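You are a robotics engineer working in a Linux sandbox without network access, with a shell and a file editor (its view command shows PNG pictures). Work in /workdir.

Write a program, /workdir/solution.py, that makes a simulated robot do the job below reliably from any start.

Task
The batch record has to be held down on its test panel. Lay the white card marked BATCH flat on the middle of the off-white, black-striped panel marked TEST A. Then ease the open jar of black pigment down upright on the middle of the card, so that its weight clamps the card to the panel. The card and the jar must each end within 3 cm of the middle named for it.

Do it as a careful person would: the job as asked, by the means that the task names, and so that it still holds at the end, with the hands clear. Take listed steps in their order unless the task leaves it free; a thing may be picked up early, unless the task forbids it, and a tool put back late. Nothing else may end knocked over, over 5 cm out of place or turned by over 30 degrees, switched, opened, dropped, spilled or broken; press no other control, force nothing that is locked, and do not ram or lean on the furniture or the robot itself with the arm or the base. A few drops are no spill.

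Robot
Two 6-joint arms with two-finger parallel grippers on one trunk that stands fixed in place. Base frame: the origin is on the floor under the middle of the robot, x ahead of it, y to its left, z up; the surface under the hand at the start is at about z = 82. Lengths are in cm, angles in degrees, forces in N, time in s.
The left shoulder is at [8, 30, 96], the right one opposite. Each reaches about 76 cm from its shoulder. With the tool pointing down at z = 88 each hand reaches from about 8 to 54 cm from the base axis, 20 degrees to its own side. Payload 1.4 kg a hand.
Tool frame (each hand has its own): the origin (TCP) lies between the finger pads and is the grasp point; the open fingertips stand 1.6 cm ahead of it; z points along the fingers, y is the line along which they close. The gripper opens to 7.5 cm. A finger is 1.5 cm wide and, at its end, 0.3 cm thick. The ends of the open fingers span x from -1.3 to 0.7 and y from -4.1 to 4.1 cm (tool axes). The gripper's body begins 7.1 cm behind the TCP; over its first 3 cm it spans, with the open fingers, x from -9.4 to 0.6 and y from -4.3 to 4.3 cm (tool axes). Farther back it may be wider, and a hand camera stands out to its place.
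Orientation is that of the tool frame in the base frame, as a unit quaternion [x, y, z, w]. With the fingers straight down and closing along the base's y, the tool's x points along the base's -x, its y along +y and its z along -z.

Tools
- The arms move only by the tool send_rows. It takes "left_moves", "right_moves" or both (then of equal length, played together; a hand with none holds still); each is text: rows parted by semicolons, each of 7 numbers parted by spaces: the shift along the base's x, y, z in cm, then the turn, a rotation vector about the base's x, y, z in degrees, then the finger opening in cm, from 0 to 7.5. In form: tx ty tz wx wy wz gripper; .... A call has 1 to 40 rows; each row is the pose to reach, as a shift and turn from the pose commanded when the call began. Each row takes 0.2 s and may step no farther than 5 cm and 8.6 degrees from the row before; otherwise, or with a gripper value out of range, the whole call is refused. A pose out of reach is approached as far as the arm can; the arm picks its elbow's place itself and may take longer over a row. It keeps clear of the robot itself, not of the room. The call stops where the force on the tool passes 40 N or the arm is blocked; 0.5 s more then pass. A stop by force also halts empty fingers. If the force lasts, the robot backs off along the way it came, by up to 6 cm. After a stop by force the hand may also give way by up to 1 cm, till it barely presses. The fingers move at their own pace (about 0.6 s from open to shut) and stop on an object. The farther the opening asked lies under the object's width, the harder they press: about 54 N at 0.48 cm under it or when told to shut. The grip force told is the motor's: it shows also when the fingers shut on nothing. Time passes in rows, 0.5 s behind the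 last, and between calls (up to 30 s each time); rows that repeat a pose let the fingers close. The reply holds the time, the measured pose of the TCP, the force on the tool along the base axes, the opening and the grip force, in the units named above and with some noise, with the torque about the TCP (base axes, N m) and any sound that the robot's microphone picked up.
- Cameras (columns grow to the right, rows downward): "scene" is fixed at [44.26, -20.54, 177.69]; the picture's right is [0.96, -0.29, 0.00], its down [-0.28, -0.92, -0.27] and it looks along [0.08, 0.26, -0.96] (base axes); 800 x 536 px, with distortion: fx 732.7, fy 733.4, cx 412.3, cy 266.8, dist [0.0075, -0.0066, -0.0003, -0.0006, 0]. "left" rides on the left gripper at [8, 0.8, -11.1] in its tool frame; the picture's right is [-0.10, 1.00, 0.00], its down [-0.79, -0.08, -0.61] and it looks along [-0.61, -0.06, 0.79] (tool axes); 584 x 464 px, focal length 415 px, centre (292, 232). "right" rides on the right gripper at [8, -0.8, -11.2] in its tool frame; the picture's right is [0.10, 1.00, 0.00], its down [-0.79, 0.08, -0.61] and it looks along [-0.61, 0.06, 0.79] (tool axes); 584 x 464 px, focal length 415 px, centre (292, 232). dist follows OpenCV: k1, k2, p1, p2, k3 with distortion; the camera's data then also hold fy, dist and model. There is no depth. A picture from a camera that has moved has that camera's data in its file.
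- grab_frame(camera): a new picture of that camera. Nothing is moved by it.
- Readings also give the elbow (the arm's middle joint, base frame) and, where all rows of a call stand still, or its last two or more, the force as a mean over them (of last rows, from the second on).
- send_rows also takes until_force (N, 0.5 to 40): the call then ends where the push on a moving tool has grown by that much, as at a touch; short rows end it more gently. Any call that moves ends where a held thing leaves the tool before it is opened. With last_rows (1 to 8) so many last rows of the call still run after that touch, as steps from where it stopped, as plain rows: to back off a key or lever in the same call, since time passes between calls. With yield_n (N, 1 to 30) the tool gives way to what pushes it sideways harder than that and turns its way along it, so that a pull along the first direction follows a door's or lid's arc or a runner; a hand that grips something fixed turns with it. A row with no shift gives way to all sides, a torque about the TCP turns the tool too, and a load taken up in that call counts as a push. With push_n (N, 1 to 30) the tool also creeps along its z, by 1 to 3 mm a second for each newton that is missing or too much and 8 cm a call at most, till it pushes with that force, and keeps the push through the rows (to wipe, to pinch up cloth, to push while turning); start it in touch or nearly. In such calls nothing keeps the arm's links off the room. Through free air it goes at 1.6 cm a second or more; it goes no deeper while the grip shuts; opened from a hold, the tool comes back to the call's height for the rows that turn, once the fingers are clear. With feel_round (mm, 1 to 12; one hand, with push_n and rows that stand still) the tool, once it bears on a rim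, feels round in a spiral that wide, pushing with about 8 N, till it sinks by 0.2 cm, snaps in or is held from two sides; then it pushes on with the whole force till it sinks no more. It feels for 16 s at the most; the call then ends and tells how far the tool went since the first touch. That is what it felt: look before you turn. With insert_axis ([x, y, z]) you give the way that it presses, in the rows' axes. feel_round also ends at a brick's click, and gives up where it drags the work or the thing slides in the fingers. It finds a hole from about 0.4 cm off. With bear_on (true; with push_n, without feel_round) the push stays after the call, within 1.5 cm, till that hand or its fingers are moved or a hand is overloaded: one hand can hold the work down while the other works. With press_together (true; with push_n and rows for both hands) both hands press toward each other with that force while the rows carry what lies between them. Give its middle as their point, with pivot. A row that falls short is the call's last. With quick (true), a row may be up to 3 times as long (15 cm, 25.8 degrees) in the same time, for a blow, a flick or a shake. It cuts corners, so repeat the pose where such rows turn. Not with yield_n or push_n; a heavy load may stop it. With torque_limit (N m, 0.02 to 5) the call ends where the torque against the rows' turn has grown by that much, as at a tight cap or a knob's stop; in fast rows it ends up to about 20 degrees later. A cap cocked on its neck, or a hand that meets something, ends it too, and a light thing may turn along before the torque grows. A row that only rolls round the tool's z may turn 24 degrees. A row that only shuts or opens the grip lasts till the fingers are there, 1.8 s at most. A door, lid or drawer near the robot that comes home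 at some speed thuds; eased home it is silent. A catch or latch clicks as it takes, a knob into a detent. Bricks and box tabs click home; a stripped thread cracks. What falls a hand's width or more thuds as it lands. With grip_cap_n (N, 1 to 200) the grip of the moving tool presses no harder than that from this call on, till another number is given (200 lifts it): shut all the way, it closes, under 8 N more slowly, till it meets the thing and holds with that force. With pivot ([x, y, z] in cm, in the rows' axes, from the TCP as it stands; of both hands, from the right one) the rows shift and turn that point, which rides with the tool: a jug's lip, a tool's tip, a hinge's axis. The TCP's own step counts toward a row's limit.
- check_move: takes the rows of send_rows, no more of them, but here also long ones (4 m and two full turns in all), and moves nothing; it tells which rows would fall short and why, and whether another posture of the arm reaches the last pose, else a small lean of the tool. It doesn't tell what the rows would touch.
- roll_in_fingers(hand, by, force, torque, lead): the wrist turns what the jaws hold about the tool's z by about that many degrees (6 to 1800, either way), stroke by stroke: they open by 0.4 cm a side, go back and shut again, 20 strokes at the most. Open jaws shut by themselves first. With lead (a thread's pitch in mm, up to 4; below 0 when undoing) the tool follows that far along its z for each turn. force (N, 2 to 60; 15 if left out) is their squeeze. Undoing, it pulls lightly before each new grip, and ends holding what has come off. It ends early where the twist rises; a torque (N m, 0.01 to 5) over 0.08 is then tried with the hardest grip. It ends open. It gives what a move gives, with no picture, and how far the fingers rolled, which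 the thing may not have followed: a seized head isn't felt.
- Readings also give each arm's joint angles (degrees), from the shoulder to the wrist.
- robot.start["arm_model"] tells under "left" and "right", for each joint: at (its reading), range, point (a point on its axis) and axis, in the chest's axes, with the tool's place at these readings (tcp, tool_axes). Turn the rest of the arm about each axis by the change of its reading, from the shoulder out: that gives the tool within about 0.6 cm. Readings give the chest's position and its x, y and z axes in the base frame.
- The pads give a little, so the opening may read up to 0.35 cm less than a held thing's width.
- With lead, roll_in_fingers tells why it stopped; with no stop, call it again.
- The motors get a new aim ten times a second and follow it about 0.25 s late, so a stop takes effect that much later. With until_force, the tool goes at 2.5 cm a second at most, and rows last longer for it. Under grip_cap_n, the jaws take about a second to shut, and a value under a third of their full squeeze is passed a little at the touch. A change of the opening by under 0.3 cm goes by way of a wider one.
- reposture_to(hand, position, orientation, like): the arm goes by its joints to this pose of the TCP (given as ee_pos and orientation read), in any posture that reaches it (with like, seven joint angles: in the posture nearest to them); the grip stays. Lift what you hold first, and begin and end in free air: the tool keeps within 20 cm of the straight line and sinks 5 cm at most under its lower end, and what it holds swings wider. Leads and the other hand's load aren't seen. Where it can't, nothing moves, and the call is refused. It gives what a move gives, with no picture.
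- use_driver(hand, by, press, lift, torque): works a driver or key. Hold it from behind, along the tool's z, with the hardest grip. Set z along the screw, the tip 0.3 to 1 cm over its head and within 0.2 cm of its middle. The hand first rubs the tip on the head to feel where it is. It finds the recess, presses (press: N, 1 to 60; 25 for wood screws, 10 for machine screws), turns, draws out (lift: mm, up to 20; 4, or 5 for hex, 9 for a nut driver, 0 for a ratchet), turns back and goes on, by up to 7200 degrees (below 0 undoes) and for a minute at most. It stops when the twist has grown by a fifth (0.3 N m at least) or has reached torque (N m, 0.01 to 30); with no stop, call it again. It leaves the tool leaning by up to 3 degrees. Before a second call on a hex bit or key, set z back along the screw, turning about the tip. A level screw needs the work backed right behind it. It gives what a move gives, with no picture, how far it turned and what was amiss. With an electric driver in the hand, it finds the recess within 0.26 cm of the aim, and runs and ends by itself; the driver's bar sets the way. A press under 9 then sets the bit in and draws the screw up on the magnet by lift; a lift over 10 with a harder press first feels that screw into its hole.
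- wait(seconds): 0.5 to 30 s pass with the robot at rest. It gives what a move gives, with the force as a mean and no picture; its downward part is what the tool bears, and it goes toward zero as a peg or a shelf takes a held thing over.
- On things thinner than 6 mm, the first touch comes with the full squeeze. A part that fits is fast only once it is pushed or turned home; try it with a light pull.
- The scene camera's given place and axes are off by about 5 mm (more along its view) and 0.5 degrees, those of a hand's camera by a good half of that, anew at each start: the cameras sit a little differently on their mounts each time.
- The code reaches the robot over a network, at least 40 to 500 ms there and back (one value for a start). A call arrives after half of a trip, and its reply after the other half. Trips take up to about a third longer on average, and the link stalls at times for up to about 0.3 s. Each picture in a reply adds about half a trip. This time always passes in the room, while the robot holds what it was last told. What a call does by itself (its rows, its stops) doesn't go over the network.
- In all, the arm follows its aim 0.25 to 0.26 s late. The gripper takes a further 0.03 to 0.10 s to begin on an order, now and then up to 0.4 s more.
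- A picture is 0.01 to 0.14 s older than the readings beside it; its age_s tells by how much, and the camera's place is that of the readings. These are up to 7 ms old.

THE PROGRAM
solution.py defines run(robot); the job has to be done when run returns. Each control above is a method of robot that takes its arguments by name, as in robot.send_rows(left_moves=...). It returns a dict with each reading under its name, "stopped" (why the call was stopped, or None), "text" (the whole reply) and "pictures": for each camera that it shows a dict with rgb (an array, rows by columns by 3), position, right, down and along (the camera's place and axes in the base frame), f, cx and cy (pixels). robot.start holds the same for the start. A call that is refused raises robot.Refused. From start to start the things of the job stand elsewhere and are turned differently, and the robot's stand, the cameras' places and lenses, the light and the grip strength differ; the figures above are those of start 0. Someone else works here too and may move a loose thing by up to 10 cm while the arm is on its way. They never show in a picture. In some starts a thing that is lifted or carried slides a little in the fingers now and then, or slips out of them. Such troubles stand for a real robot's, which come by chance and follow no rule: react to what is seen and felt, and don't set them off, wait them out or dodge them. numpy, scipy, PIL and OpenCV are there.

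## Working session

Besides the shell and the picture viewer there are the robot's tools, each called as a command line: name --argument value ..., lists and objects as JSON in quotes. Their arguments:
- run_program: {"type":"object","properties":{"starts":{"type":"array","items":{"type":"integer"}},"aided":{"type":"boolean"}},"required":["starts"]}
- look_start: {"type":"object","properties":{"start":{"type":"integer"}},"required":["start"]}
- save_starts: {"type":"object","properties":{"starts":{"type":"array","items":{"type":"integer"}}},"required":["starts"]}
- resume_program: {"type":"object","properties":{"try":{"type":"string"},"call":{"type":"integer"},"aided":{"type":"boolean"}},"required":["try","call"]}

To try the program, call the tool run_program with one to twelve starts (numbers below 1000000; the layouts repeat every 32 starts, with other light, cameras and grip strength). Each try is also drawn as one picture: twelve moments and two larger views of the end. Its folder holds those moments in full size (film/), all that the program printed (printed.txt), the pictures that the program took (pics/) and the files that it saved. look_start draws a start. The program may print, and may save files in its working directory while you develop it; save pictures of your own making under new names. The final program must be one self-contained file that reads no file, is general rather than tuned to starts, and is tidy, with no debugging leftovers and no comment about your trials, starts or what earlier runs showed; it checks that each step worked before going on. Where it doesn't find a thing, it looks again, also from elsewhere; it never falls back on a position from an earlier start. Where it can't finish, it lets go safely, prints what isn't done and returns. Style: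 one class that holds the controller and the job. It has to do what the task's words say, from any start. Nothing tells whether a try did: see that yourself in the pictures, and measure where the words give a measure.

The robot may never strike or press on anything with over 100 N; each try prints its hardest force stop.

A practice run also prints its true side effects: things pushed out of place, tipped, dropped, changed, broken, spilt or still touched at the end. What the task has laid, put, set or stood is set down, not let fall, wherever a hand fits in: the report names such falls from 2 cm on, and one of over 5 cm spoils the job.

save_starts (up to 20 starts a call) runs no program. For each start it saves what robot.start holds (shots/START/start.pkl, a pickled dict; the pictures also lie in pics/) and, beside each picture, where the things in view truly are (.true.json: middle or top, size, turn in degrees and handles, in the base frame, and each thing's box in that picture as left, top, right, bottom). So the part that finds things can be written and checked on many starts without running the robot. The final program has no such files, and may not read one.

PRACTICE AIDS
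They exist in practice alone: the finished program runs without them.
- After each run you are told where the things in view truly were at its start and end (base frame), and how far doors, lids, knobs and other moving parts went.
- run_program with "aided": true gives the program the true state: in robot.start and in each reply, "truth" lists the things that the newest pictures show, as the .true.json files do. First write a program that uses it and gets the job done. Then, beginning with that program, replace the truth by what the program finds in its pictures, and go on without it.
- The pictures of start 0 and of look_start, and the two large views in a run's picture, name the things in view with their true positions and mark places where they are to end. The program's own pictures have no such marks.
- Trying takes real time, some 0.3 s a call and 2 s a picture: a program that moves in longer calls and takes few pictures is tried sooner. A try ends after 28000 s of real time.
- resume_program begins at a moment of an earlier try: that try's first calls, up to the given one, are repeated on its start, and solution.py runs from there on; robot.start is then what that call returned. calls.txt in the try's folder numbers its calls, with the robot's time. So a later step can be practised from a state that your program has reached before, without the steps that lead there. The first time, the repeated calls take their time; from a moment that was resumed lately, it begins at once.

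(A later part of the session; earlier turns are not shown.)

View /workdir/dev/m0.jpg

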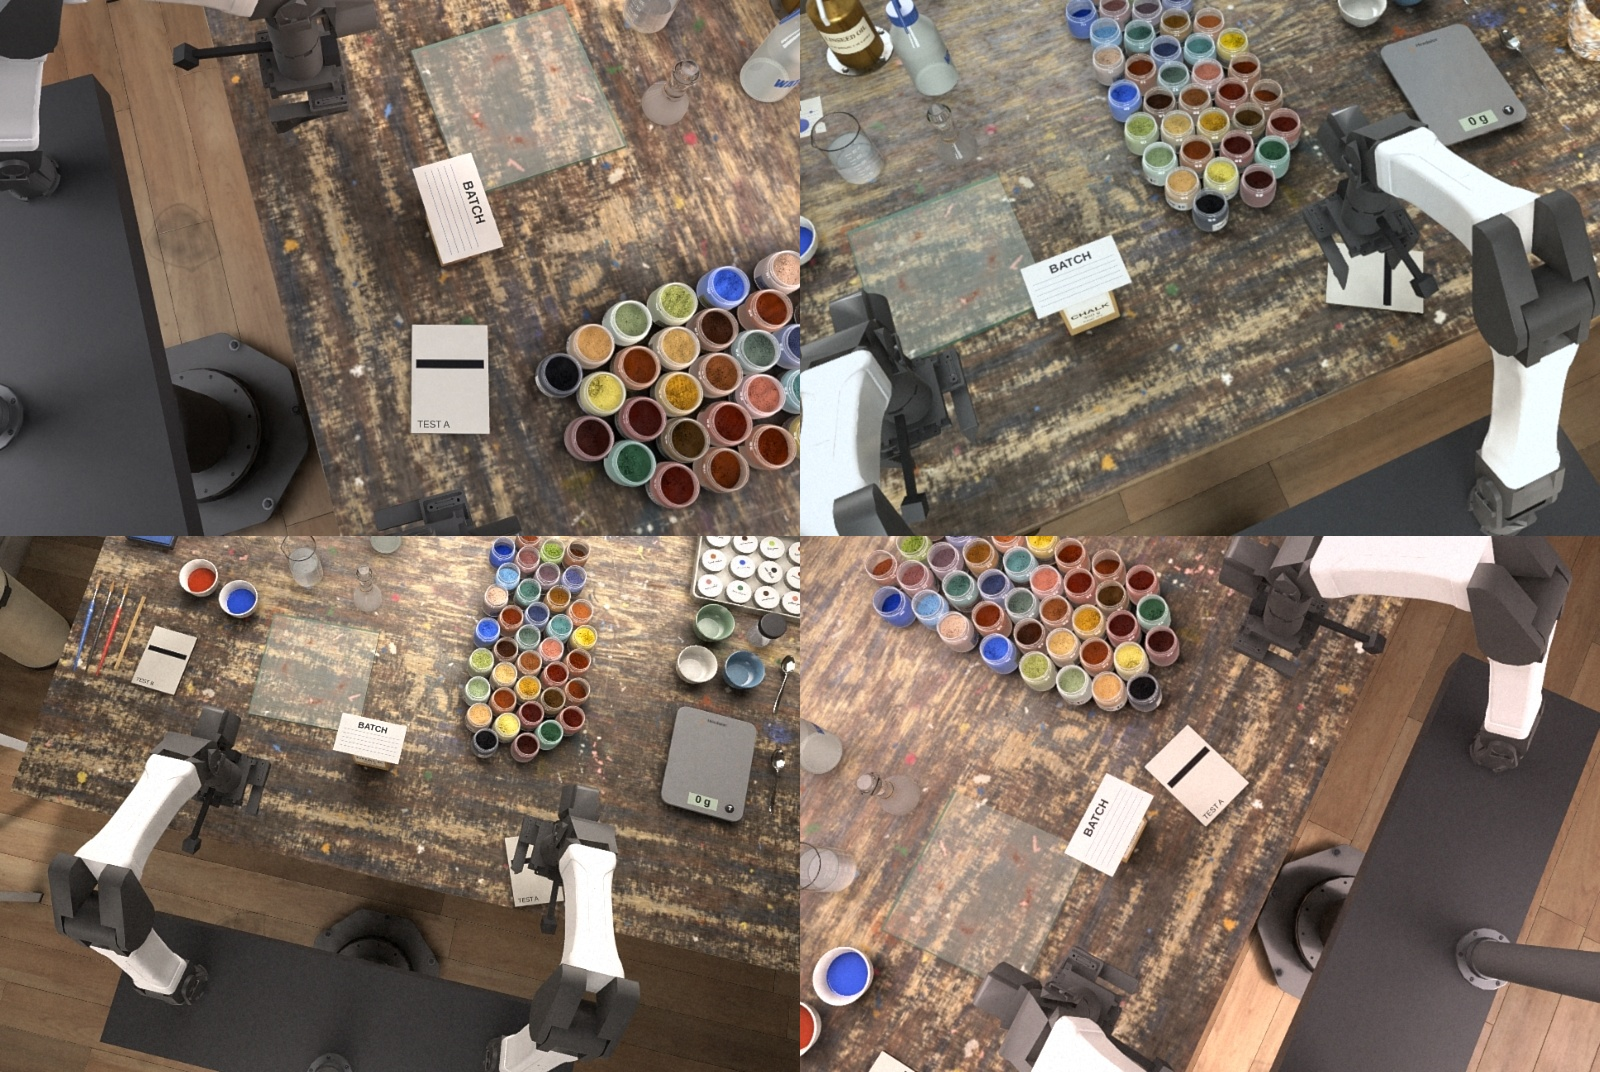

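View /workdir/dev/m1.jpg

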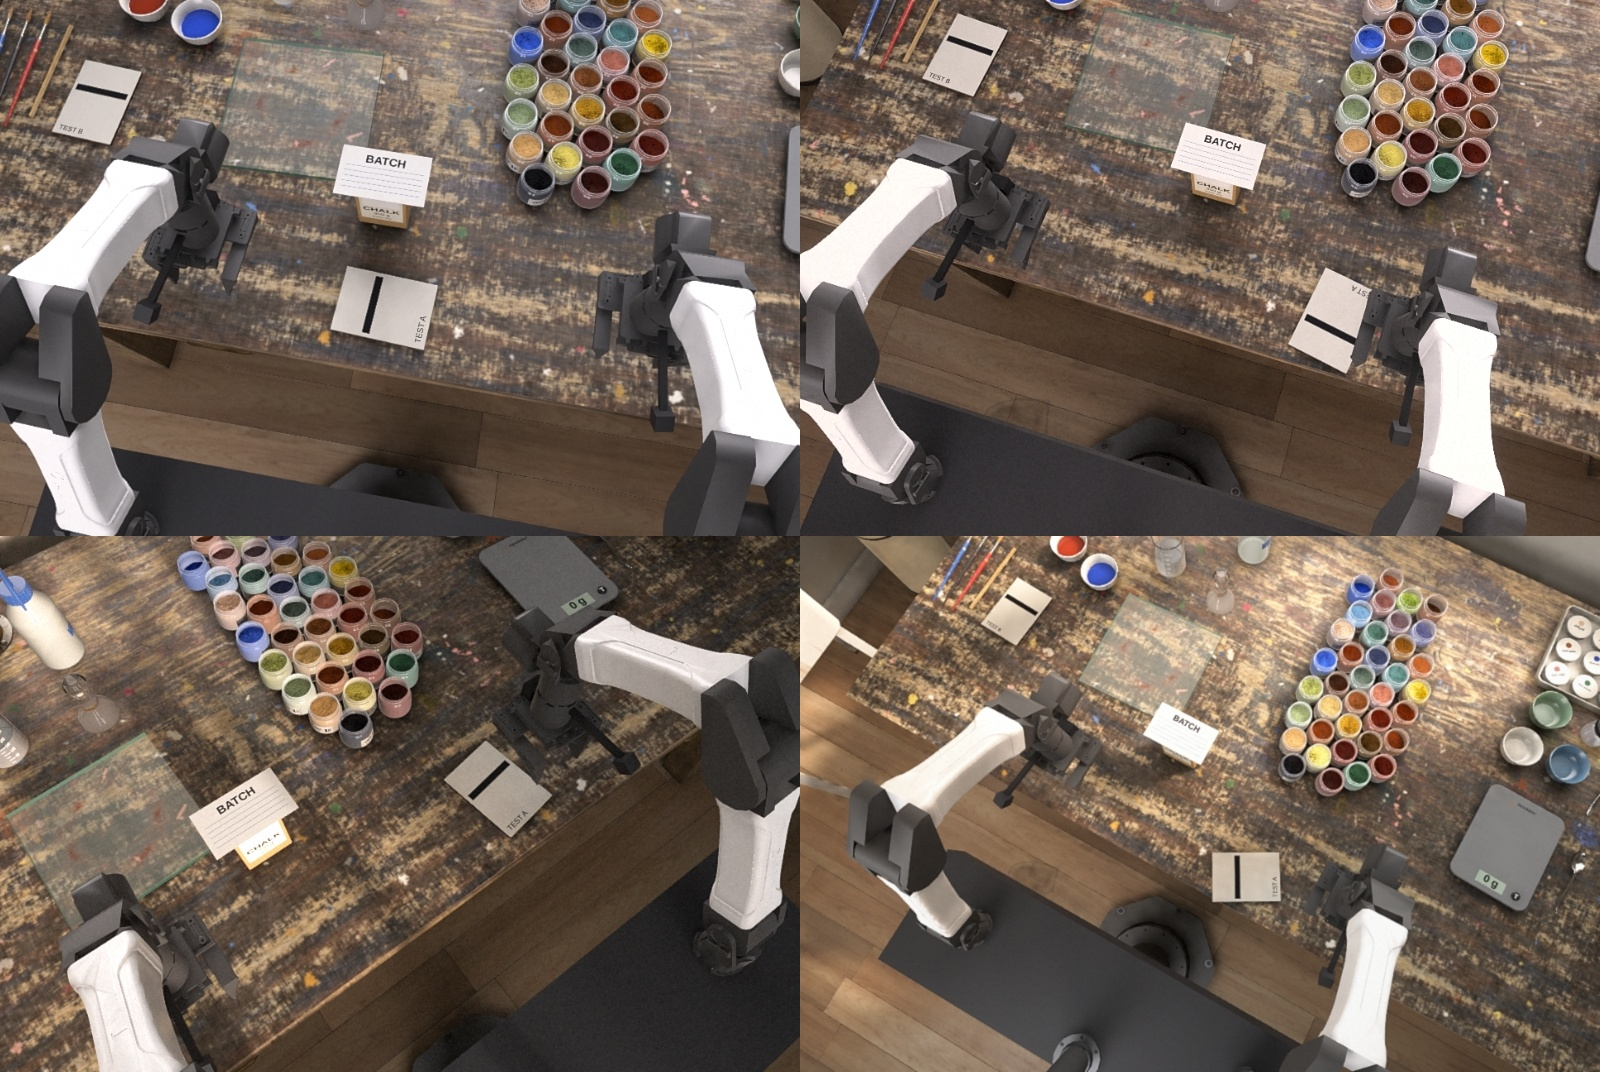

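```bash
cd /workdir; cat > dev/kin.py <<'E'
import numpy as np, pickle
from scipy.spatial.transform import Rotation as Rot
from scipy.optimize import least_squares
def rot(axis,deg):
    a=np.asarray(axis,float); a=a/np.linalg.norm(a); t=np.radians(deg)
    K=np.array([[0,-a[2],a[1]],[a[2],0,-a[0]],[-a[1],a[0],0]])
    return np.eye(3)+np.sin(t)*K+(1-np.cos(t))*K@K
J=[0,1,3,4,5,6]
class Arm:
    def __init__(s,m,chest):
        s.at=np.array(m['at'])[J]; s.rng=np.array(m['range'])[J]
        s.pt=np.array(m['point'])[J]+chest; s.ax=np.array(m['axis'])[J]
        s.tcp=np.array(m['tcp'])+chest; s.R=np.array(m['tool_axes']).T
    def fk(s,q,full=False):
        R=np.eye(3); t=np.zeros(3); P=[];A=[]
        for i in range(6):
            P.append(R@s.pt[i]+t); A.append(R@s.ax[i])
            r=rot(s.ax[i],q[i]-s.at[i])
            t=R@(s.pt[i]-r@s.pt[i])+t; R=R@r
        if full: return R@s.tcp+t,R@s.R,np.array(P),np.array(A)
        return R@s.tcp+t,R@s.R
    def ik(s,p,R,q0=None,m=2):
        q=(s.at if q0 is None else q0).copy()
        for it in range(80):
            pp,RR,P,A=s.fk(q,True)
            e=np.r_[p-pp,20*Rot.from_matrix(R@RR.T).as_rotvec()]
            if np.linalg.norm(e)<0.02: break
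            Jm=np.vstack([np.cross(A,pp-P).T,20*A.T])
            d=np.degrees(np.linalg.solve(Jm.T@Jm+1.0*np.eye(6),Jm.T@e))
            d*=min(1,20/np.abs(d).max())
            q=np.clip(q+d,s.rng[:,0]+m,s.rng[:,1]-m)
        return q,np.linalg.norm(e)
DOWN=np.diag([-1.,1,-1])
def ori(yaw,pitch,roll):
    # pitch: 90 = straight down, 0 = level
    return rot([0,0,1],yaw)@rot([0,1,0],pitch-90)@DOWN@rot([0,0,1],roll)
d=pickle.load(open('/workdir/shots/0/start.pkl','rb'))
ARM={h:Arm(d['arm_model'][h],np.array(d['chest position'])) for h in('left','right')}
if __name__=='__main__':
    np.set_printoptions(precision=1,suppress=True)
    print(Rot.from_quat(d['left_orientation']).as_matrix().round(4).tolist(),ARM['left'].R.tolist())
    a=ARM['right']
    for p in [(60,-15,85),(65,-15,85),(70,0,85),(70,-20,85),(40,-30,86),(40,-10,86),(42,5,86),(48,10,86),(32,-30,86)]:
        yaw=np.degrees(np.arctan2(p[1]+30,p[0]-6))
        print(p,[pi for pi in range(0,95,5) if a.ik(np.array(p),ori(yaw,pi,0))[1]<0.1],[pi for pi in range(0,95,5) if a.ik(np.array(p),ori(-8,pi,0))[1]<0.1])
    print('card')
    for roll in (90,-90):
      for p in [(50,7,93.6),(55,7,93.6),(60,2,93.6),(55,12,93.6),(60,22,93.6)]:
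        print(roll,p,[y for y in range(-90,130,10) if a.ik(np.array(p),ori(y,0,roll))[1]<0.1])
      for p in [(36,-30,86),(36,-10,86),(38,5,86),(44,10,86),(53,-27,86)]:
        print(roll,p,[y for y in range(-90,130,10) if a.ik(np.array(p),ori(y,25,roll))[1]<0.1])
E
python3 dev/kin.py
```

```text
[[-0.9999, 0.004, 0.01], [0.004, 1.0, 0.006], [-0.01, 0.006, -0.9999]] [[-0.9999, 0.0049, 0.0113], [0.005, 1.0, 0.0066], [-0.0113, 0.0067, -0.9999]]
(60, -15, 85) [0, 5, 10, 15, 20, 25, 30, 35, 40, 45, 50, 55, 60, 65, 70] [0, 5, 10, 15, 20, 25, 30, 35, 40, 45, 50, 55, 60, 65]
(65, -15, 85) [0, 5, 10, 15, 20, 25, 30, 35, 40, 45, 50, 55] [0, 5, 10, 15, 20, 25, 30, 35, 40, 45, 50, 55]
(70, 0, 85) [0, 5, 10, 15, 20, 25, 30] [0, 5, 10, 15, 20]
(70, -20, 85) [0, 5, 10, 15, 20, 25, 30, 35, 40, 45, 50] [0, 5, 10, 15, 20, 25, 30, 35, 40, 45]
(40, -30, 86) [15, 20, 25, 30, 35, 40, 45, 50, 55, 60, 65, 70, 75, 80, 85, 90] [15, 20, 25, 30, 35, 40, 45, 50, 55, 60, 65, 70, 75, 80, 85, 90]
(40, -10, 86) [15, 20, 25, 30, 35, 40, 45, 50, 55, 60, 65, 70, 75, 80, 85, 90] [5, 10, 15, 20, 25, 30, 35, 40, 45, 50, 55, 60, 65, 70, 75, 80, 85, 90]
(42, 5, 86) [5, 10, 15, 20, 25, 30, 35, 40, 45, 50, 55, 60, 65, 70, 75, 80] [0, 5, 10, 15, 20, 25, 30, 35, 40, 45, 50, 55, 60, 65, 70, 75, 80]
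(48, 10, 86) [0, 5, 10, 15, 20, 25, 30, 35, 40, 45, 50, 55, 60, 65] [0, 5, 10, 15, 20, 25, 30, 35, 40, 45, 50, 55]
(32, -30, 86) [35, 40, 45, 50, 55, 60, 65, 70, 75, 80, 85, 90] [35, 40, 45, 50, 55, 60, 65, 70, 75, 80, 85, 90]
card
90 (50, 7, 93.6) [-20, -10, 0, 10, 20, 30, 40, 50, 60, 70, 80, 90, 100]
90 (55, 7, 93.6) [-30, -20, -10, 0, 10, 20, 30, 40, 50, 60, 70, 80, 90, 100]
90 (60, 2, 93.6) [-40, -30, -20, -10, 0, 10, 20, 30, 40, 50, 60, 70, 80, 90]
90 (55, 12, 93.6) [-30, -20, -10, 0, 10, 20, 30, 40, 50, 60, 70, 80, 90]
90 (60, 22, 93.6) [0, 10, 20, 30, 40, 50, 60]
90 (36, -30, 86) [20, 30, 40, 50, 60, 70, 80, 90]
90 (36, -10, 86) [0, 10, 20, 30, 40, 50, 60, 70, 80, 90, 100, 110, 120]
90 (38, 5, 86) [10, 20, 30, 40, 50, 60, 70, 80, 90, 100, 110, 120]
90 (44, 10, 86) [10, 20, 30, 40, 50, 60, 70, 80, 90, 100, 110]
90 (53, -27, 86) [-30, -20, -10, 0, 10, 20, 30, 40, 50, 60, 70, 80]
-90 (50, 7, 93.6) [-20, -10, 0, 10, 20, 30, 40, 50, 60, 70, 80]
-90 (55, 7, 93.6) [-20, -10, 0, 10, 20, 30, 40, 50, 60, 70, 80]
-90 (60, 2, 93.6) [-30, -20, -10, 0, 10, 20, 30, 40, 50, 60, 70, 80]
-90 (55, 12, 93.6) [-10, 0, 10, 20, 30, 40, 50, 60, 70, 80, 100]
-90 (60, 22, 93.6) [30, 40, 50, 60, 70, 80]
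-90 (36, -30, 86) [-90, -80, -70, -60, -50, -40, -30, -20]
-90 (36, -10, 86) [-50, -40, -30, -20, -10, 0, 10, 20, 30, 40, 50, 60]
-90 (38, 5, 86) [-30, -20, -10, 0, 10, 20, 30, 40, 50, 60, 70, 80]
-90 (44, 10, 86) [-20, -10, 0, 10, 20, 30, 40, 50, 60, 70, 80]
-90 (53, -27, 86) [-70, -60, -50, -40, -30, -20, -10, 0, 10, 20, 30, 40]
```

```bash
cd /workdir; cat > solution.py <<'E'
import numpy as np, pickle
from scipy.spatial.transform import Rotation as Rot
def rot(axis,deg): return Rot.from_rotvec(np.radians(deg)*np.asarray(axis,float)).as_matrix()
DOWN=np.diag([-1.,1,-1])
def ori(yaw,pitch,roll): return rot([0,0,1],yaw)@rot([0,1,0],pitch-90)@DOWN@rot([0,0,1],roll)
def run(robot):
    s=robot.start
    cmd={h:[np.array(s[h+'_ee_pos']),Rot.from_quat(s[h+'_orientation']).as_matrix()] for h in('left','right')}
    log=[]
    def go(h,p,R,g=7.5):
        p=np.array(p,float); d=p-cmd[h][0]; w=np.degrees(Rot.from_matrix(R@cmd[h][1].T).as_rotvec())
        n=int(max(np.linalg.norm(d)/3,np.linalg.norm(w)/7))+1
        rows=[[*(d*min(1,k/n)),*(w*min(1,k/n)),g] for k in range(1,n+4)]
        r=robot.send_rows(**{h+'_moves':';'.join(' '.join('%.3f'%v for v in x) for x in rows)})
        Rm=Rot.from_quat(r[h+'_orientation']).as_matrix()
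        print(h,p,np.array(r[h+'_ee_pos'])-p,np.degrees(Rot.from_matrix(Rm@R.T).as_rotvec()).round(1),r['stopped'],r[h+'_joint angles'],r[h+'_wrist_force'],list(r['pictures']),r['time_s'])
        cmd[h]=[p,R]; log.append(r)
        return r
    r=go('right',[55,-12,118],ori(0,0,0)); print(r['text'],list(r))
    r=go('left',[50,10,112],ori(-70,0,0))
    r=robot.grab_frame(camera='scene'); print(r['text'],list(r)); log.append(r)
    go('right',[55,-12,118],ori(0,0,0),0); log.append(robot.grab_frame(camera='scene'))
    go('right',[55,-12,118],ori(0,0,90),0); log.append(robot.grab_frame(camera='scene'));log.append(robot.grab_frame(camera='left'))
    go('right',[55,-12,118],ori(0,0,90),7.5); log.append(robot.grab_frame(camera='scene'));log.append(robot.grab_frame(camera='left'))
    print(robot.check_move(right_moves='40 0 0 0 0 0 7.5'))
    pickle.dump(log,open('log.pkl','wb'))
E
```

```text
(no output)
```

run_program --starts '[0]' --aided true

```text
start 0: the program ran to its end; ended at 17 s after 12 calls; force stops 0; side effects: none; picture: runs/003_start0/film.png
truly, at the start (base frame, cm): batch board middle [58.0, 7.0, 93.6], turned -90.0 degrees; test panel middle [51.8, -11.4, 82.3], turned -17.0 degrees; pigment jar middle [65.1, -15.2, 84.3], turned -35.0 degrees; pigment jar middle [66.0, -23.7, 84.3], turned 85.0 degrees; stock carton middle [58.0, 7.0, 87.7], turned -90.0 degrees; pigment jar middle [69.8, -27.9, 84.3], turned 170.0 degrees; pigment jar middle [69.4, -19.0, 84.3], turned -70.0 degrees; grinding plate middle [73.0, 24.0, 82.5], turned -88.0 degrees; pigment jar middle [73.0, -23.3, 84.3], turned -110.0 degrees; pigment jar middle [73.8, -31.8, 84.3], turned -50.0 degrees; pigment jar middle [70.2, -12.9, 84.3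], turned -170.0 degrees; pigment jar middle [74.7, -17.2, 84.3], turned -80.0 degrees; pigment jar middle [77.1, -27.2, 84.3], turned -70.0 degrees; pigment jar middle [78.5, -21.7, 84.3], turned -150.0 degrees; pigment jar middle [80.2, -31.8, 84.3], turned 10.0 degrees; pigment jar middle [75.8, -11.4, 84.3], turned 170.0 degrees
truly, at the end (base frame, cm): batch board middle [58.0, 7.0, 93.6], turned -90.0 degrees; test panel middle [51.8, -11.4, 82.3], turned -17.0 degrees; pigment jar middle [65.1, -15.2, 84.3], turned -35.0 degrees; stock carton middle [58.0, 7.0, 87.7], turned -90.0 degrees; grinding plate middle [73.0, 24.0, 82.5], turned -88.0 degrees; pigment jar middle [70.2, -12.9, 84.3], turned -170.0 degrees; pigment jar middle [66.0, -23.7, 84.3], turned 85.0 degrees; pigment jar middle [69.4, -19.0, 84.3], turned -70.0 degrees; pigment jar middle [74.7, -17.2, 84.3], turned -80.0 degrees; pigment jar middle [75.8, -11.4, 84.3], turned 170.0 degrees; pigment jar middle [73.0, -23.3, 84.3], turned -110.0 degrees; pigment jar middle [69.8, -27.9, 84.3], turned 170.0 degrees; pigment jar middle [78.5, -21.7, 84.3], turned -150.0 degrees
t [ 55. -12. 118.] [-0.07 -0.08 -0.09] [0.  0.3 0. ] None [29.0, 5.0, 0.0, 98.4, -13.1, 118.9, 0.2] [-1.4, -1.2, -0.6] [] 10.3
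right [ 55. -12. 118.] [ 0.11  0.09 -0.16] [-0.4  0.3 -0.1] None [22.9, 2.2, 0.0, 111.6, -23.4, 113.1, 89.7] [2.7, 1.7, 0.6] [] 14.3
right [ 55. -12. 118.] [ 0.1   0.11 -0.15] [-0.2  0.3 -0.1] None [22.9, 2.2, 0.0, 111.6, -23.4, 113.1, 89.8] [0.5, 1.2, 0.8] [] 16.5
{'stopped': None, 'text': 'right hand would fall short: row 1 (row 1: the arm is stretched; short by 17.9 cm and 0.0 degrees; no clear posture reaches the last pose from here)', 'right hand would fall short': 'row 1 (row 1: the arm is stretched; short by 17.9 cm and 0.0 degrees; no clear posture reaches the last pose from here)', 'truth': [{'name': 'batch board', 'centre': [58.0, 7.0, 93.6], 'size': [12.7, 7.6, 0.2], 'yaw': -90.0, 'tilt': 0, 'foot_top_z': [93.5, 93.7]}, {'name': 'test panel', 'centre': [51.8, -11.4, 82.3], 'size': [10.0, 14.0, 0.6], 'yaw': -17.0, 'tilt': 0, 'foot_top_z': [82.0, 82.6]}, {'name': 'pigment jar', 'centre': [65.1, -15.2, 84.3], 'size': [5.5, 5.5, 4.7], 'yaw': -35.0, 'tilt': 0, 'foot_top_z': [82.0, 86.7]}, {'name': 'stock carton', 'centre': [58.0, 7.0, 87.7], 'size': [7.5, 5.5, 11.5], 'yaw': -90.0, 'tilt': 0, 'foot_top_z': [82.0, 93.5]}, {'name': 'grinding plate', 'centre': [73.0, 24.0, 82.5], 'size': [24.0, 24.0, 1.0], 'yaw': -88.0, 'tilt': 0, 'foot_top_z': [82.0, 83.0]}, {'name': 'pigment jar', 'centre': [70.2, -12.9, 84.3], 'size': [5.5, 5.5, 4.7], 'yaw': -170.0, 'tilt': 0, 'foot_top_z': [82.0, 86.7]}, {'name': 'pigment jar', 'centre': [66.0, -23.7, 84.3], 'size': [5.5, 5.5, 4.7], 'yaw': 85.0, 'tilt': 0, 'foot_top_z': [82.0, 86.7]}, {'name': 'pigment jar', 'centre': [69.4, -19.0, 84.3], 'size': [5.5, 5.5, 4.7], 'yaw': -70.0, 'tilt': 0, 'foot_top_z': [82.0, 86.7]}, {'name': 'pigment jar', 'centre': [74.7, -17.2, 84.3], 'size': [5.5, 5.5, 4.7], 'yaw': -80.0, 'tilt': 0, 'foot_top_z':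 [82.0, 86.7]}, {'name': 'pigment jar', 'centre': [75.8, -11.4, 84.3], 'size': [5.5, 5.5, 4.7], 'yaw': 170.0, 'tilt': 0, 'foot_top_z': [82.0, 86.7]}, {'name': 'pigment jar', 'centre': [73.0, -23.3, 84.3], 'size': [5.5, 5.5, 4.7], 'yaw': -110.0, 'tilt': 0, 'foot_top_z': [82.0, 86.7]}, {'name': 'pigment jar', 'centre': [69.8, -27.9, 84.3], 'size': [5.5, 5.5, 4.7], 'yaw': 170.0, 'tilt': 0, 'foot_top_z': [82.0, 86.7]}, {'name': 'pigment jar', 'centre': [78.5, -21.7, 84.3], 'size': [5.5, 5.5, 4.7], 'yaw': -150.0, 'tilt': 0, 'foot_top_z': [82.0, 86.7]}], 'pictures': {}}
```

```bash
cd /workdir/runs/003_start0; ls -R . | head -70; cat calls.txt | cut -c1-200; cut -c1-420 printed.txt | head -50
```

```text
.:
calls.txt
film
film.png
log.pkl
pics
printed.txt
solution.py

./film:
00_0s.png
01_8s.png
02_8s.png
03_8s.png
04_8s.png
05_10s.png
06_10s.png
07_14s.png
08_14s.png
09_17s.png
10_17s.png
11_17s.png

./pics:
000_left.json
000_left.png
000_right.json
000_right.png
000_scene.json
000_scene.png
004_scene.json
004_scene.png
006_scene.json
006_scene.png
008_scene.json
008_scene.png
009_left.json
009_left.png
011_scene.json
011_scene.png
012_left.json
012_left.png
1 3.8 s send_rows
2 8.2 s send_rows
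3 8.3 s grab_frame
4 10.3 s send_rows
5 10.4 s grab_frame
6 14.3 s send_rows
7 14.4 s grab_frame
8 14.6 s grab_frame
9 16.5 s send_rows
10 16.6 s grab_frame
11 16.8 s grab_frame
12 17.0 s check_move
right [ 55. -12. 118.] [-0.07 -0.09 -0.09] [ 0.5  0.3 -0. ] None [28.9, 5.0, 0.0, 98.4, -13.2, 118.9, 0.5] [-1.4, -0.4, -0.1] [] 3.8
time_s: 3.8
left_ee_pos: [39.96, 30.05, 88.56]
left_orientation: [0.002, 1.0, 0.003, 0.006]
left_wrist_force: [-0.6, 0.2, -0.1]
left_mean force: [0.3, -0.07, 0.03]
left_wrist_torque: [0.01, 0.04, -0.02]
left_finger_gap: 7.49
left_finger_force: 0.0
left_joint angles: [0.1, 26.7, 0.0, 93.1, 59.5, 90.4, -0.2]
left_elbow: [19.79, 30.02, 119.61]
right_ee_pos: [54.93, -12.09, 117.91]
right_orientation: [0.003, 0.709, 0.003, 0.705]
right_wrist_force: [-1.4, -0.4, -0.1]
right_mean force: [-1.9, -1.7, -0.66]
right_wrist_torque: [0.03, 0.05, 0.06]
right_finger_gap: 7.49
right_finger_force: 0.1
right_joint angles: [28.9, 5.0, 0.0, 98.4, -13.2, 118.9, 0.5]
right_elbow: [9.79, -27.91, 122.3]
right joints allow a turn about the tool's z of: [110.0, -110.0]
chest position: [-0.02, 0.01, 96.02]
chest axes: [[1.0, 0.0, 0.0], [0.0, 1.0, 0.0], [0.0, 0.0, 1.0]] ['stopped', 'text', 'time_s', 'left_ee_pos', 'left_orientation', 'left_wrist_force', 'left_mean force', 'left_wrist_torque', 'left_finger_gap', 'left_finger_force', 'left_joint angles', 'left_elbow', 'right_ee_pos', 'right_orientation', 'right_wrist_force', 'right_mean force', 'right_wrist_torque', 'right_finger_gap', 'right_finger_force', 'right_joint a
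left [ 50.  10. 112.] [0.08 0.18 0.39] [ 0.  -0.7  0.8] None [6.4, 9.5, 0.0, 106.6, -26.6, 27.2, -0.2] [-0.8, 0.5, 1.4] [] 8.2
taken ['stopped', 'text', 'taken', 'truth', 'pictures']
right [ 55. -12. 118.] [-0.07 -0.08 -0.09] [0.  0.3 0. ] None [29.0, 5.0, 0.0, 98.4, -13.1, 118.9, 0.2] [-1.4, -1.2, -0.6] [] 10.3
right [ 55. -12. 118.] [ 0.11  0.09 -0.16] [-0.4  0.3 -0.1] None [22.9, 2.2, 0.0, 111.6, -23.4, 113.1, 89.7] [2.7, 1.7, 0.6] [] 14.3
right [ 55. -12. 118.] [ 0.1   0.11 -0.15] [-0.2  0.3 -0.1] None [22.9, 2.2, 0.0, 111.6, -23.4, 113.1, 89.8] [0.5, 1.2, 0.8] [] 16.5
{'stopped': None, 'text': 'right hand would fall short: row 1 (row 1: the arm is stretched; short by 17.9 cm and 0.0 degrees; no clear posture reaches the last pose from here)', 'right hand would fall short': 'row 1 (row 1: the arm is stretched; short by 17.9 cm and 0.0 degrees; no clear posture reaches the last pose from here)', 'truth': [{'name': 'batch board', 'centre': [58.0, 7.0, 93.6], 'size': [12.7, 7.6, 0.2],
```

```bash
cd /workdir/runs/003_start0/pics; python3 -c "
import cv2,numpy as np
a=[cv2.imread(f'{n}_scene.png') for n in ('004','006','008','011')]
cv2.imwrite('/workdir/dev/v.jpg',np.vstack([np.hstack(a[:2]),np.hstack(a[2:])]))
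"
```

```text
(no output)
```

View /workdir/dev/v.jpg

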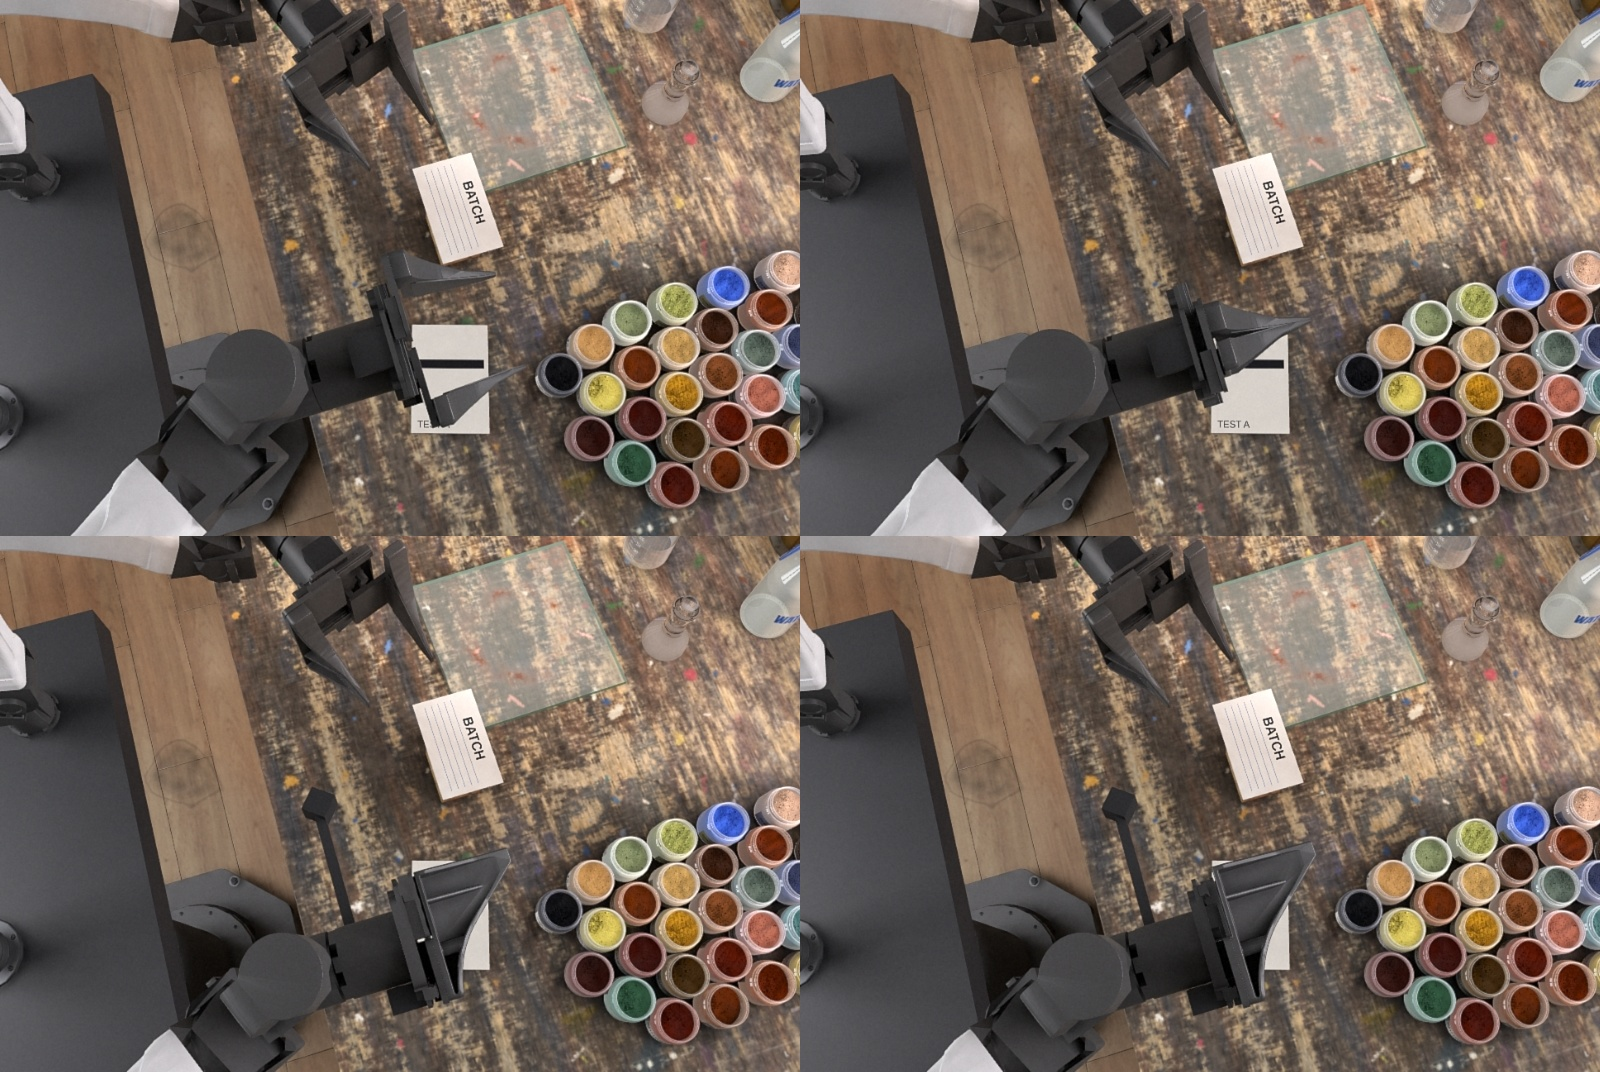

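```bash
cd /workdir; cat > dev/cam.py <<'E'
import numpy as np,cv2
def project(c,P):
    P=np.asarray(P,float); d=P-np.asarray(c['position'])
    z=d@np.asarray(c['along']); x=d@np.asarray(c['right'])/z; y=d@np.asarray(c['down'])/z
    k1,k2,p1,p2,k3=c.get('dist',np.zeros(5)); r=x*x+y*y; s=1+r*(k1+r*(k2+r*k3))
    u=x*s+2*p1*x*y+p2*(r+2*x*x); v=y*s+p1*(r+2*y*y)+2*p2*x*y
    return np.stack([c['cx']+c['f']*u,c['cy']+c.get('fy',c['f'])*v],-1)
E
cat > dev/geo.py <<'E'
import sys; sys.path.insert(0,'dev')
from cam import *; import pickle
from scipy.spatial.transform import Rotation as Rot
L=pickle.load(open('runs/003_start0/log.pkl','rb'))
out=[]
for i,j,ax,off in((1,2,1,-2),(3,4,1,-2),(5,6,0,1)):
    r=L[i]; c=L[j]['pictures']['scene']; p=np.array(r['right_ee_pos']); R=Rot.from_quat(r['right_orientation']).as_matrix()
    s=24
    z,a=np.meshgrid(np.arange(-28,4,1/s),np.arange(-13,11,1/s))
    T=np.zeros(z.shape+(3,)); T[...,2]=z; T[...,ax]=a; T[...,1-ax]=off
    uv=project(c,p+T@R.T).astype(np.float32)
    im=cv2.remap(c['rgb'][...,::-1].copy(),uv[...,0],uv[...,1],cv2.INTER_CUBIC)
    im=(255*(im/255)**0.6).astype(np.uint8)
    for k in range(-28,4,2): cv2.line(im,((k+28)*s,0),((k+28)*s,999),(0,255,0) if k else (0,0,255),1); cv2.putText(im,str(k),((k+28)*s+2,12),0,.4,(0,255,255))
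    for k in range(-12,11,2): cv2.line(im,(0,(k+13)*s),(999,(k+13)*s),(0,255,0) if k else (0,0,255),1); cv2.putText(im,str(k),(2,(k+13)*s-2),0,.4,(0,255,255))
    out.append(im)
c=L[7]['pictures']['left']; out.append(cv2.resize(c['rgb'][...,::-1],out[0].shape[1::-1]))
cv2.imwrite('dev/v.jpg',np.vstack([np.hstack(out[:2]),np.hstack(out[2:])]))
E
python3 dev/geo.py
```

```text
(no output)
```

View /workdir/dev/v.jpg

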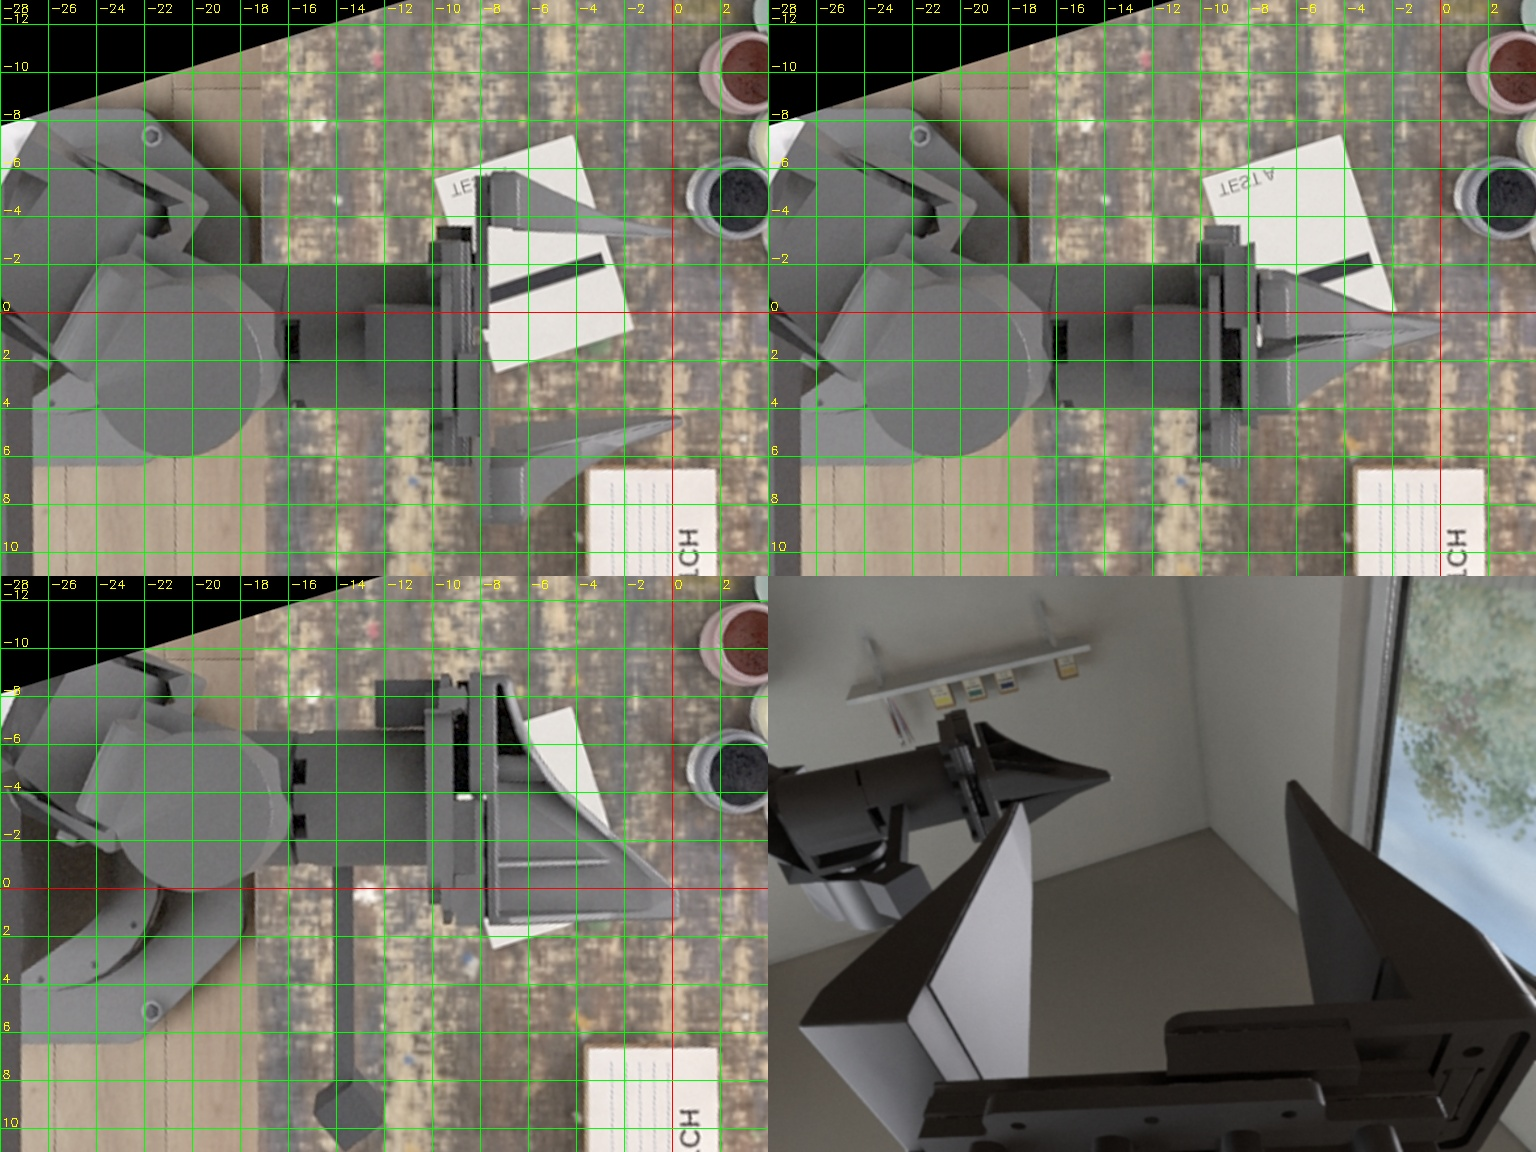

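```bash
cd /workdir; cat > dev/mosaic.py <<'E'
import sys; sys.path.insert(0,'dev')
from cam import *; import pickle,json,warnings
warnings.simplefilter('ignore')
st=[];crops=[];jars=[]
for s in range(22):
    d=pickle.load(open(f'shots/{s}/start.pkl','rb')); c=d['pictures']['scene']
    t=json.load(open(f'shots/{s}/pics/000_scene.true.json'))['things']
    off=np.array(t[0]['centre'])-[58,7,93.6]
    y,x=np.meshgrid(np.arange(95,-95,-.16),np.arange(110,25,-.16))
    uv=project(c,np.stack([x,y,x*0+82],-1)+off).astype(np.float32)
    im=cv2.remap(c['rgb'][...,::-1].astype(np.float32),uv[...,0],uv[...,1],cv2.INTER_LINEAR,borderValue=(np.nan,)*3); st.append(im)
    u,v=project(c,t[2]['centre']); k=c['f']/732
    jars.append(cv2.resize(cv2.getRectSubPix(c['rgb'][...,::-1].copy(),(int(80*k),int(80*k)),(u,v)),(108,108),interpolation=cv2.INTER_CUBIC))
m=np.nan_to_num(np.nanmedian(st,0)).astype(np.uint8)
cv2.imwrite('dev/v.jpg',np.vstack([m,np.hstack(jars[:11]),np.hstack(jars[11:])]))
E
python3 dev/mosaic.py
```

```text
(no output)
```

View /workdir/dev/v.jpg

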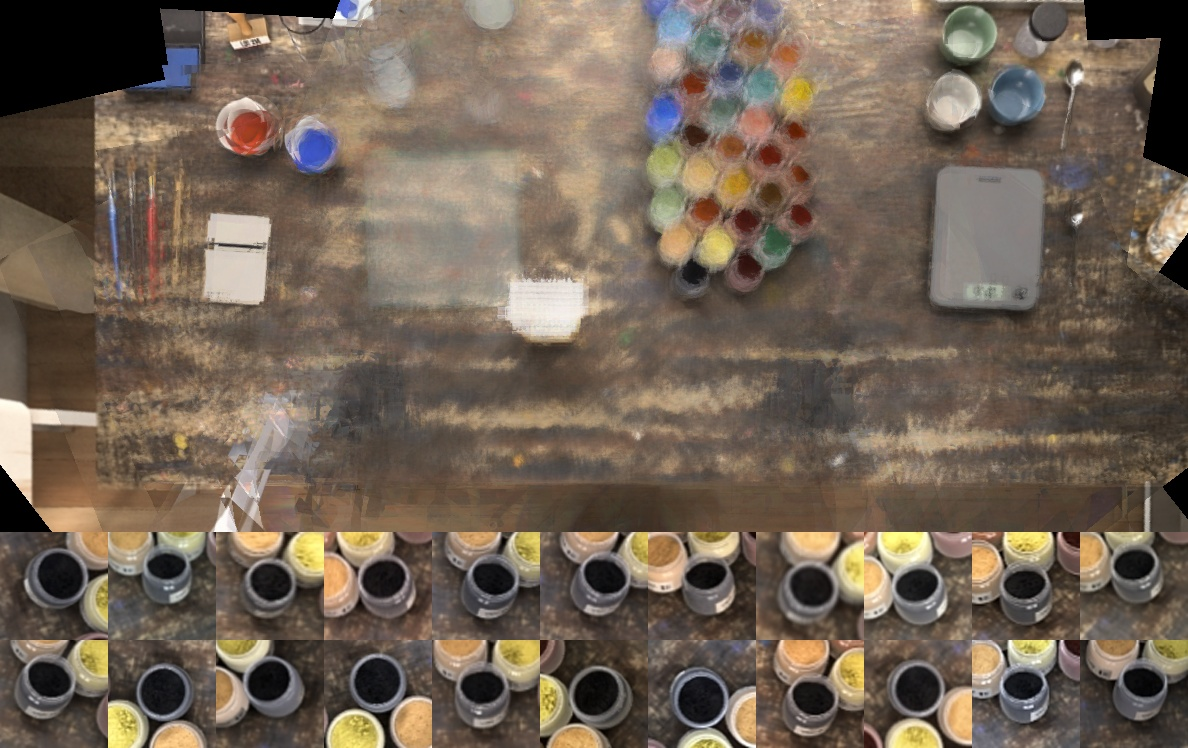

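```bash
cd /workdir; cat > dev/base.py <<'E'
import cv2
import numpy as np
from scipy.spatial.transform import Rotation

X, Y, Z = np.eye(3)
JOINTS = [0, 1, 3, 4, 5, 6]
HANDS = ("left", "right")


def unit(v):
    return v / np.linalg.norm(v, axis=-1, keepdims=True)


def turn(axis, degrees):
    return Rotation.from_rotvec(np.radians(degrees) * np.asarray(axis, float)).as_matrix()


def pose(position=(0, 0, 0), axes=np.eye(3)):
    result = np.eye(4)
    result[:3, :3], result[:3, 3] = axes, position
    return result


def shifted(start, by):
    return pose(start[:3, 3] + by, start[:3, :3])


def aim(heading, dip, roll=0):
    """Tool axes for fingers that point along a heading and dip below the level."""
    return turn(Z, heading) @ turn(Y, dip + 90) @ turn(Z, roll)


def difference(start, end):
    """Shift (cm) and rotation vector (degrees) from one pose to another."""
    spin = Rotation.from_matrix(end[:3, :3] @ start[:3, :3].T).as_rotvec(degrees=True)
    return end[:3, 3] - start[:3, 3], spin


def line(start, end, step=3.0, swing=7.0):
    shift, spin = difference(start, end)
    count = int(max(np.linalg.norm(shift) / step, np.linalg.norm(spin) / swing)) + 1
    return [pose(start[:3, 3] + shift * t, turn(spin, t) @ start[:3, :3])
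            for t in np.arange(1, count + 1) / count]


def tool_pose(model, angles):
    """Forward kinematics, in the chest's frame."""
    result = np.eye(4)
    for joint, angle in zip(JOINTS, angles):
        point = np.array(model["point"][joint])
        spin = turn(model["axis"][joint], angle - model["at"][joint])
        result = result @ pose(point - spin @ point, spin)
    return result @ pose(model["tcp"], np.transpose(model["tool_axes"]))


def joint_angles(model, poses):
    """Inverse kinematics of many poses in the chest's frame."""
    poses = np.reshape(poses, (-1, 4, 4))
    point, axis, at, limits = (np.array(model[key])[JOINTS] for key in ("point", "axis", "at", "range"))
    rest = pose(model["tcp"], np.transpose(model["tool_axes"]))
    centre = point[5] + axis[5] * (axis[5] @ (point[4] - point[5]))
    poses = np.concatenate([[rest], poses])
    wrist = poses[:, :3] @ np.linalg.solve(rest, np.append(centre, 1)) - point[0]
    ahead = unit(wrist * [1, 1, 0])
    side = np.cross(Z, ahead)
    fingers = poses[:, :3, 2]
    hinge = unit(np.cross(side, fingers))
    flat = (np.vstack([point[1:4], centre]) - point[0]) @ (ahead[0] + 1j * Z)
    upper, lower, link = np.diff(flat)
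    slope = np.angle((fingers * (ahead + 1j * Z)).sum(1))
    span = (wrist * (ahead + 1j * Z)).sum(1) - link * np.exp(1j * (slope - slope[0])) - flat[0]
    cosine = (abs(span) ** 2 + abs(upper) ** 2 - abs(lower) ** 2) / (2 * abs(span) * abs(upper))
    elbow = abs(upper) * np.exp(1j * (np.angle(span) + np.arccos(np.clip(cosine, -1, 1))))
    raw = np.degrees(np.stack([
        np.arctan2(ahead[:, 1], ahead[:, 0]), -np.angle(elbow), np.angle(elbow / (span - elbow)),
        np.angle(span - elbow) - slope, -np.arcsin((fingers * side).sum(1)),
        np.arctan2(-(hinge * poses[:, :3, 1]).sum(1), (hinge * poses[:, :3, 0]).sum(1))], 1))
    signs = np.sign((axis * [Z, side[0], side[0], side[0], hinge[0], fingers[0]]).sum(1))
    middle = limits.mean(1)
    angles = (at + signs * (raw - raw[0]) - middle + 180) % 360 - 180 + middle
    room = np.minimum(angles - limits[:, 0], limits[:, 1] - angles).min(1)
    room = np.minimum(room, 8 * (abs(upper) + abs(lower) - abs(span)))
    return angles[1:], room[1:]
E
cat > dev/t.py <<'E'
import sys; sys.path.insert(0,'dev')
from base import *; import pickle
d=pickle.load(open('shots/0/start.pkl','rb')); np.set_printoptions(precision=1,suppress=True)
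rng=np.random.default_rng(0)
for h in HANDS:
    m=d['arm_model'][h]
    for k in range(4):
        q=rng.uniform([-60,0,40,-80,20,-110],[60,60,150,80,160,110])
        a,r=joint_angles(m,tool_pose(m,q)); print(h,a-q,r)
C=pose([0,0,-96])
for h,p in (('left',(69.5,-.2,85.5)),('right',(69.5,-.2,85.5)),('right',(69.5,-5.2,85.5)),('left',(69.5,-5.2,85.5)),('right',(69.5,-10.2,85.5)),('right',(69.5,-20.2,85.5))):
    m=d['arm_model'][h]
    print(h,p,{y:max([0]+[pi for pi in range(0,90) if joint_angles(m,C@pose(p,aim(y,pi)))[1][0]>4]) for y in range(-40,41,10)})
E
python3 dev/t.py
```

```text
left [[ 0.  0. -0. -0. -0. -0.]] [10.6]
left [[ 0.  0. -0.  0. -0.  0.]] [8.6]
left [[ 0. -0.  0. -0.  0. -0.]] [36.1]
left [[ 0.  0.  0. -0. -0. -0.]] [13.5]
right [[ 0.  0.  0. -0. -0. -0.]] [11.1]
right [[-0.  0. -0. -0.  0. -0.]] [26.3]
right [[ 0.  0. -0. -0.  0. -0.]] [32.3]
right [[-0. -0. -0.  0.  0. -0.]] [25.5]
left (69.5, -0.2, 85.5) {-40: 31, -30: 33, -20: 33, -10: 31, 0: 27, 10: 21, 20: 7, 30: 0, 40: 0}
right (69.5, -0.2, 85.5) {-40: 0, -30: 0, -20: 10, -10: 22, 0: 28, 10: 32, 20: 33, 30: 33, 40: 32}
right (69.5, -5.2, 85.5) {-40: 0, -30: 12, -20: 24, -10: 32, 0: 36, 10: 38, 20: 39, 30: 39, 40: 37}
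left (69.5, -5.2, 85.5) {-40: 24, -30: 26, -20: 25, -10: 22, 0: 15, 10: 0, 20: 0, 30: 0, 40: 0}
right (69.5, -10.2, 85.5) {-40: 10, -30: 25, -20: 34, -10: 39, 0: 42, 10: 43, 20: 43, 30: 42, 40: 40}
right (69.5, -20.2, 85.5) {-40: 32, -30: 40, -20: 45, -10: 47, 0: 49, 10: 49, 20: 48, 30: 47, 40: 44}
```

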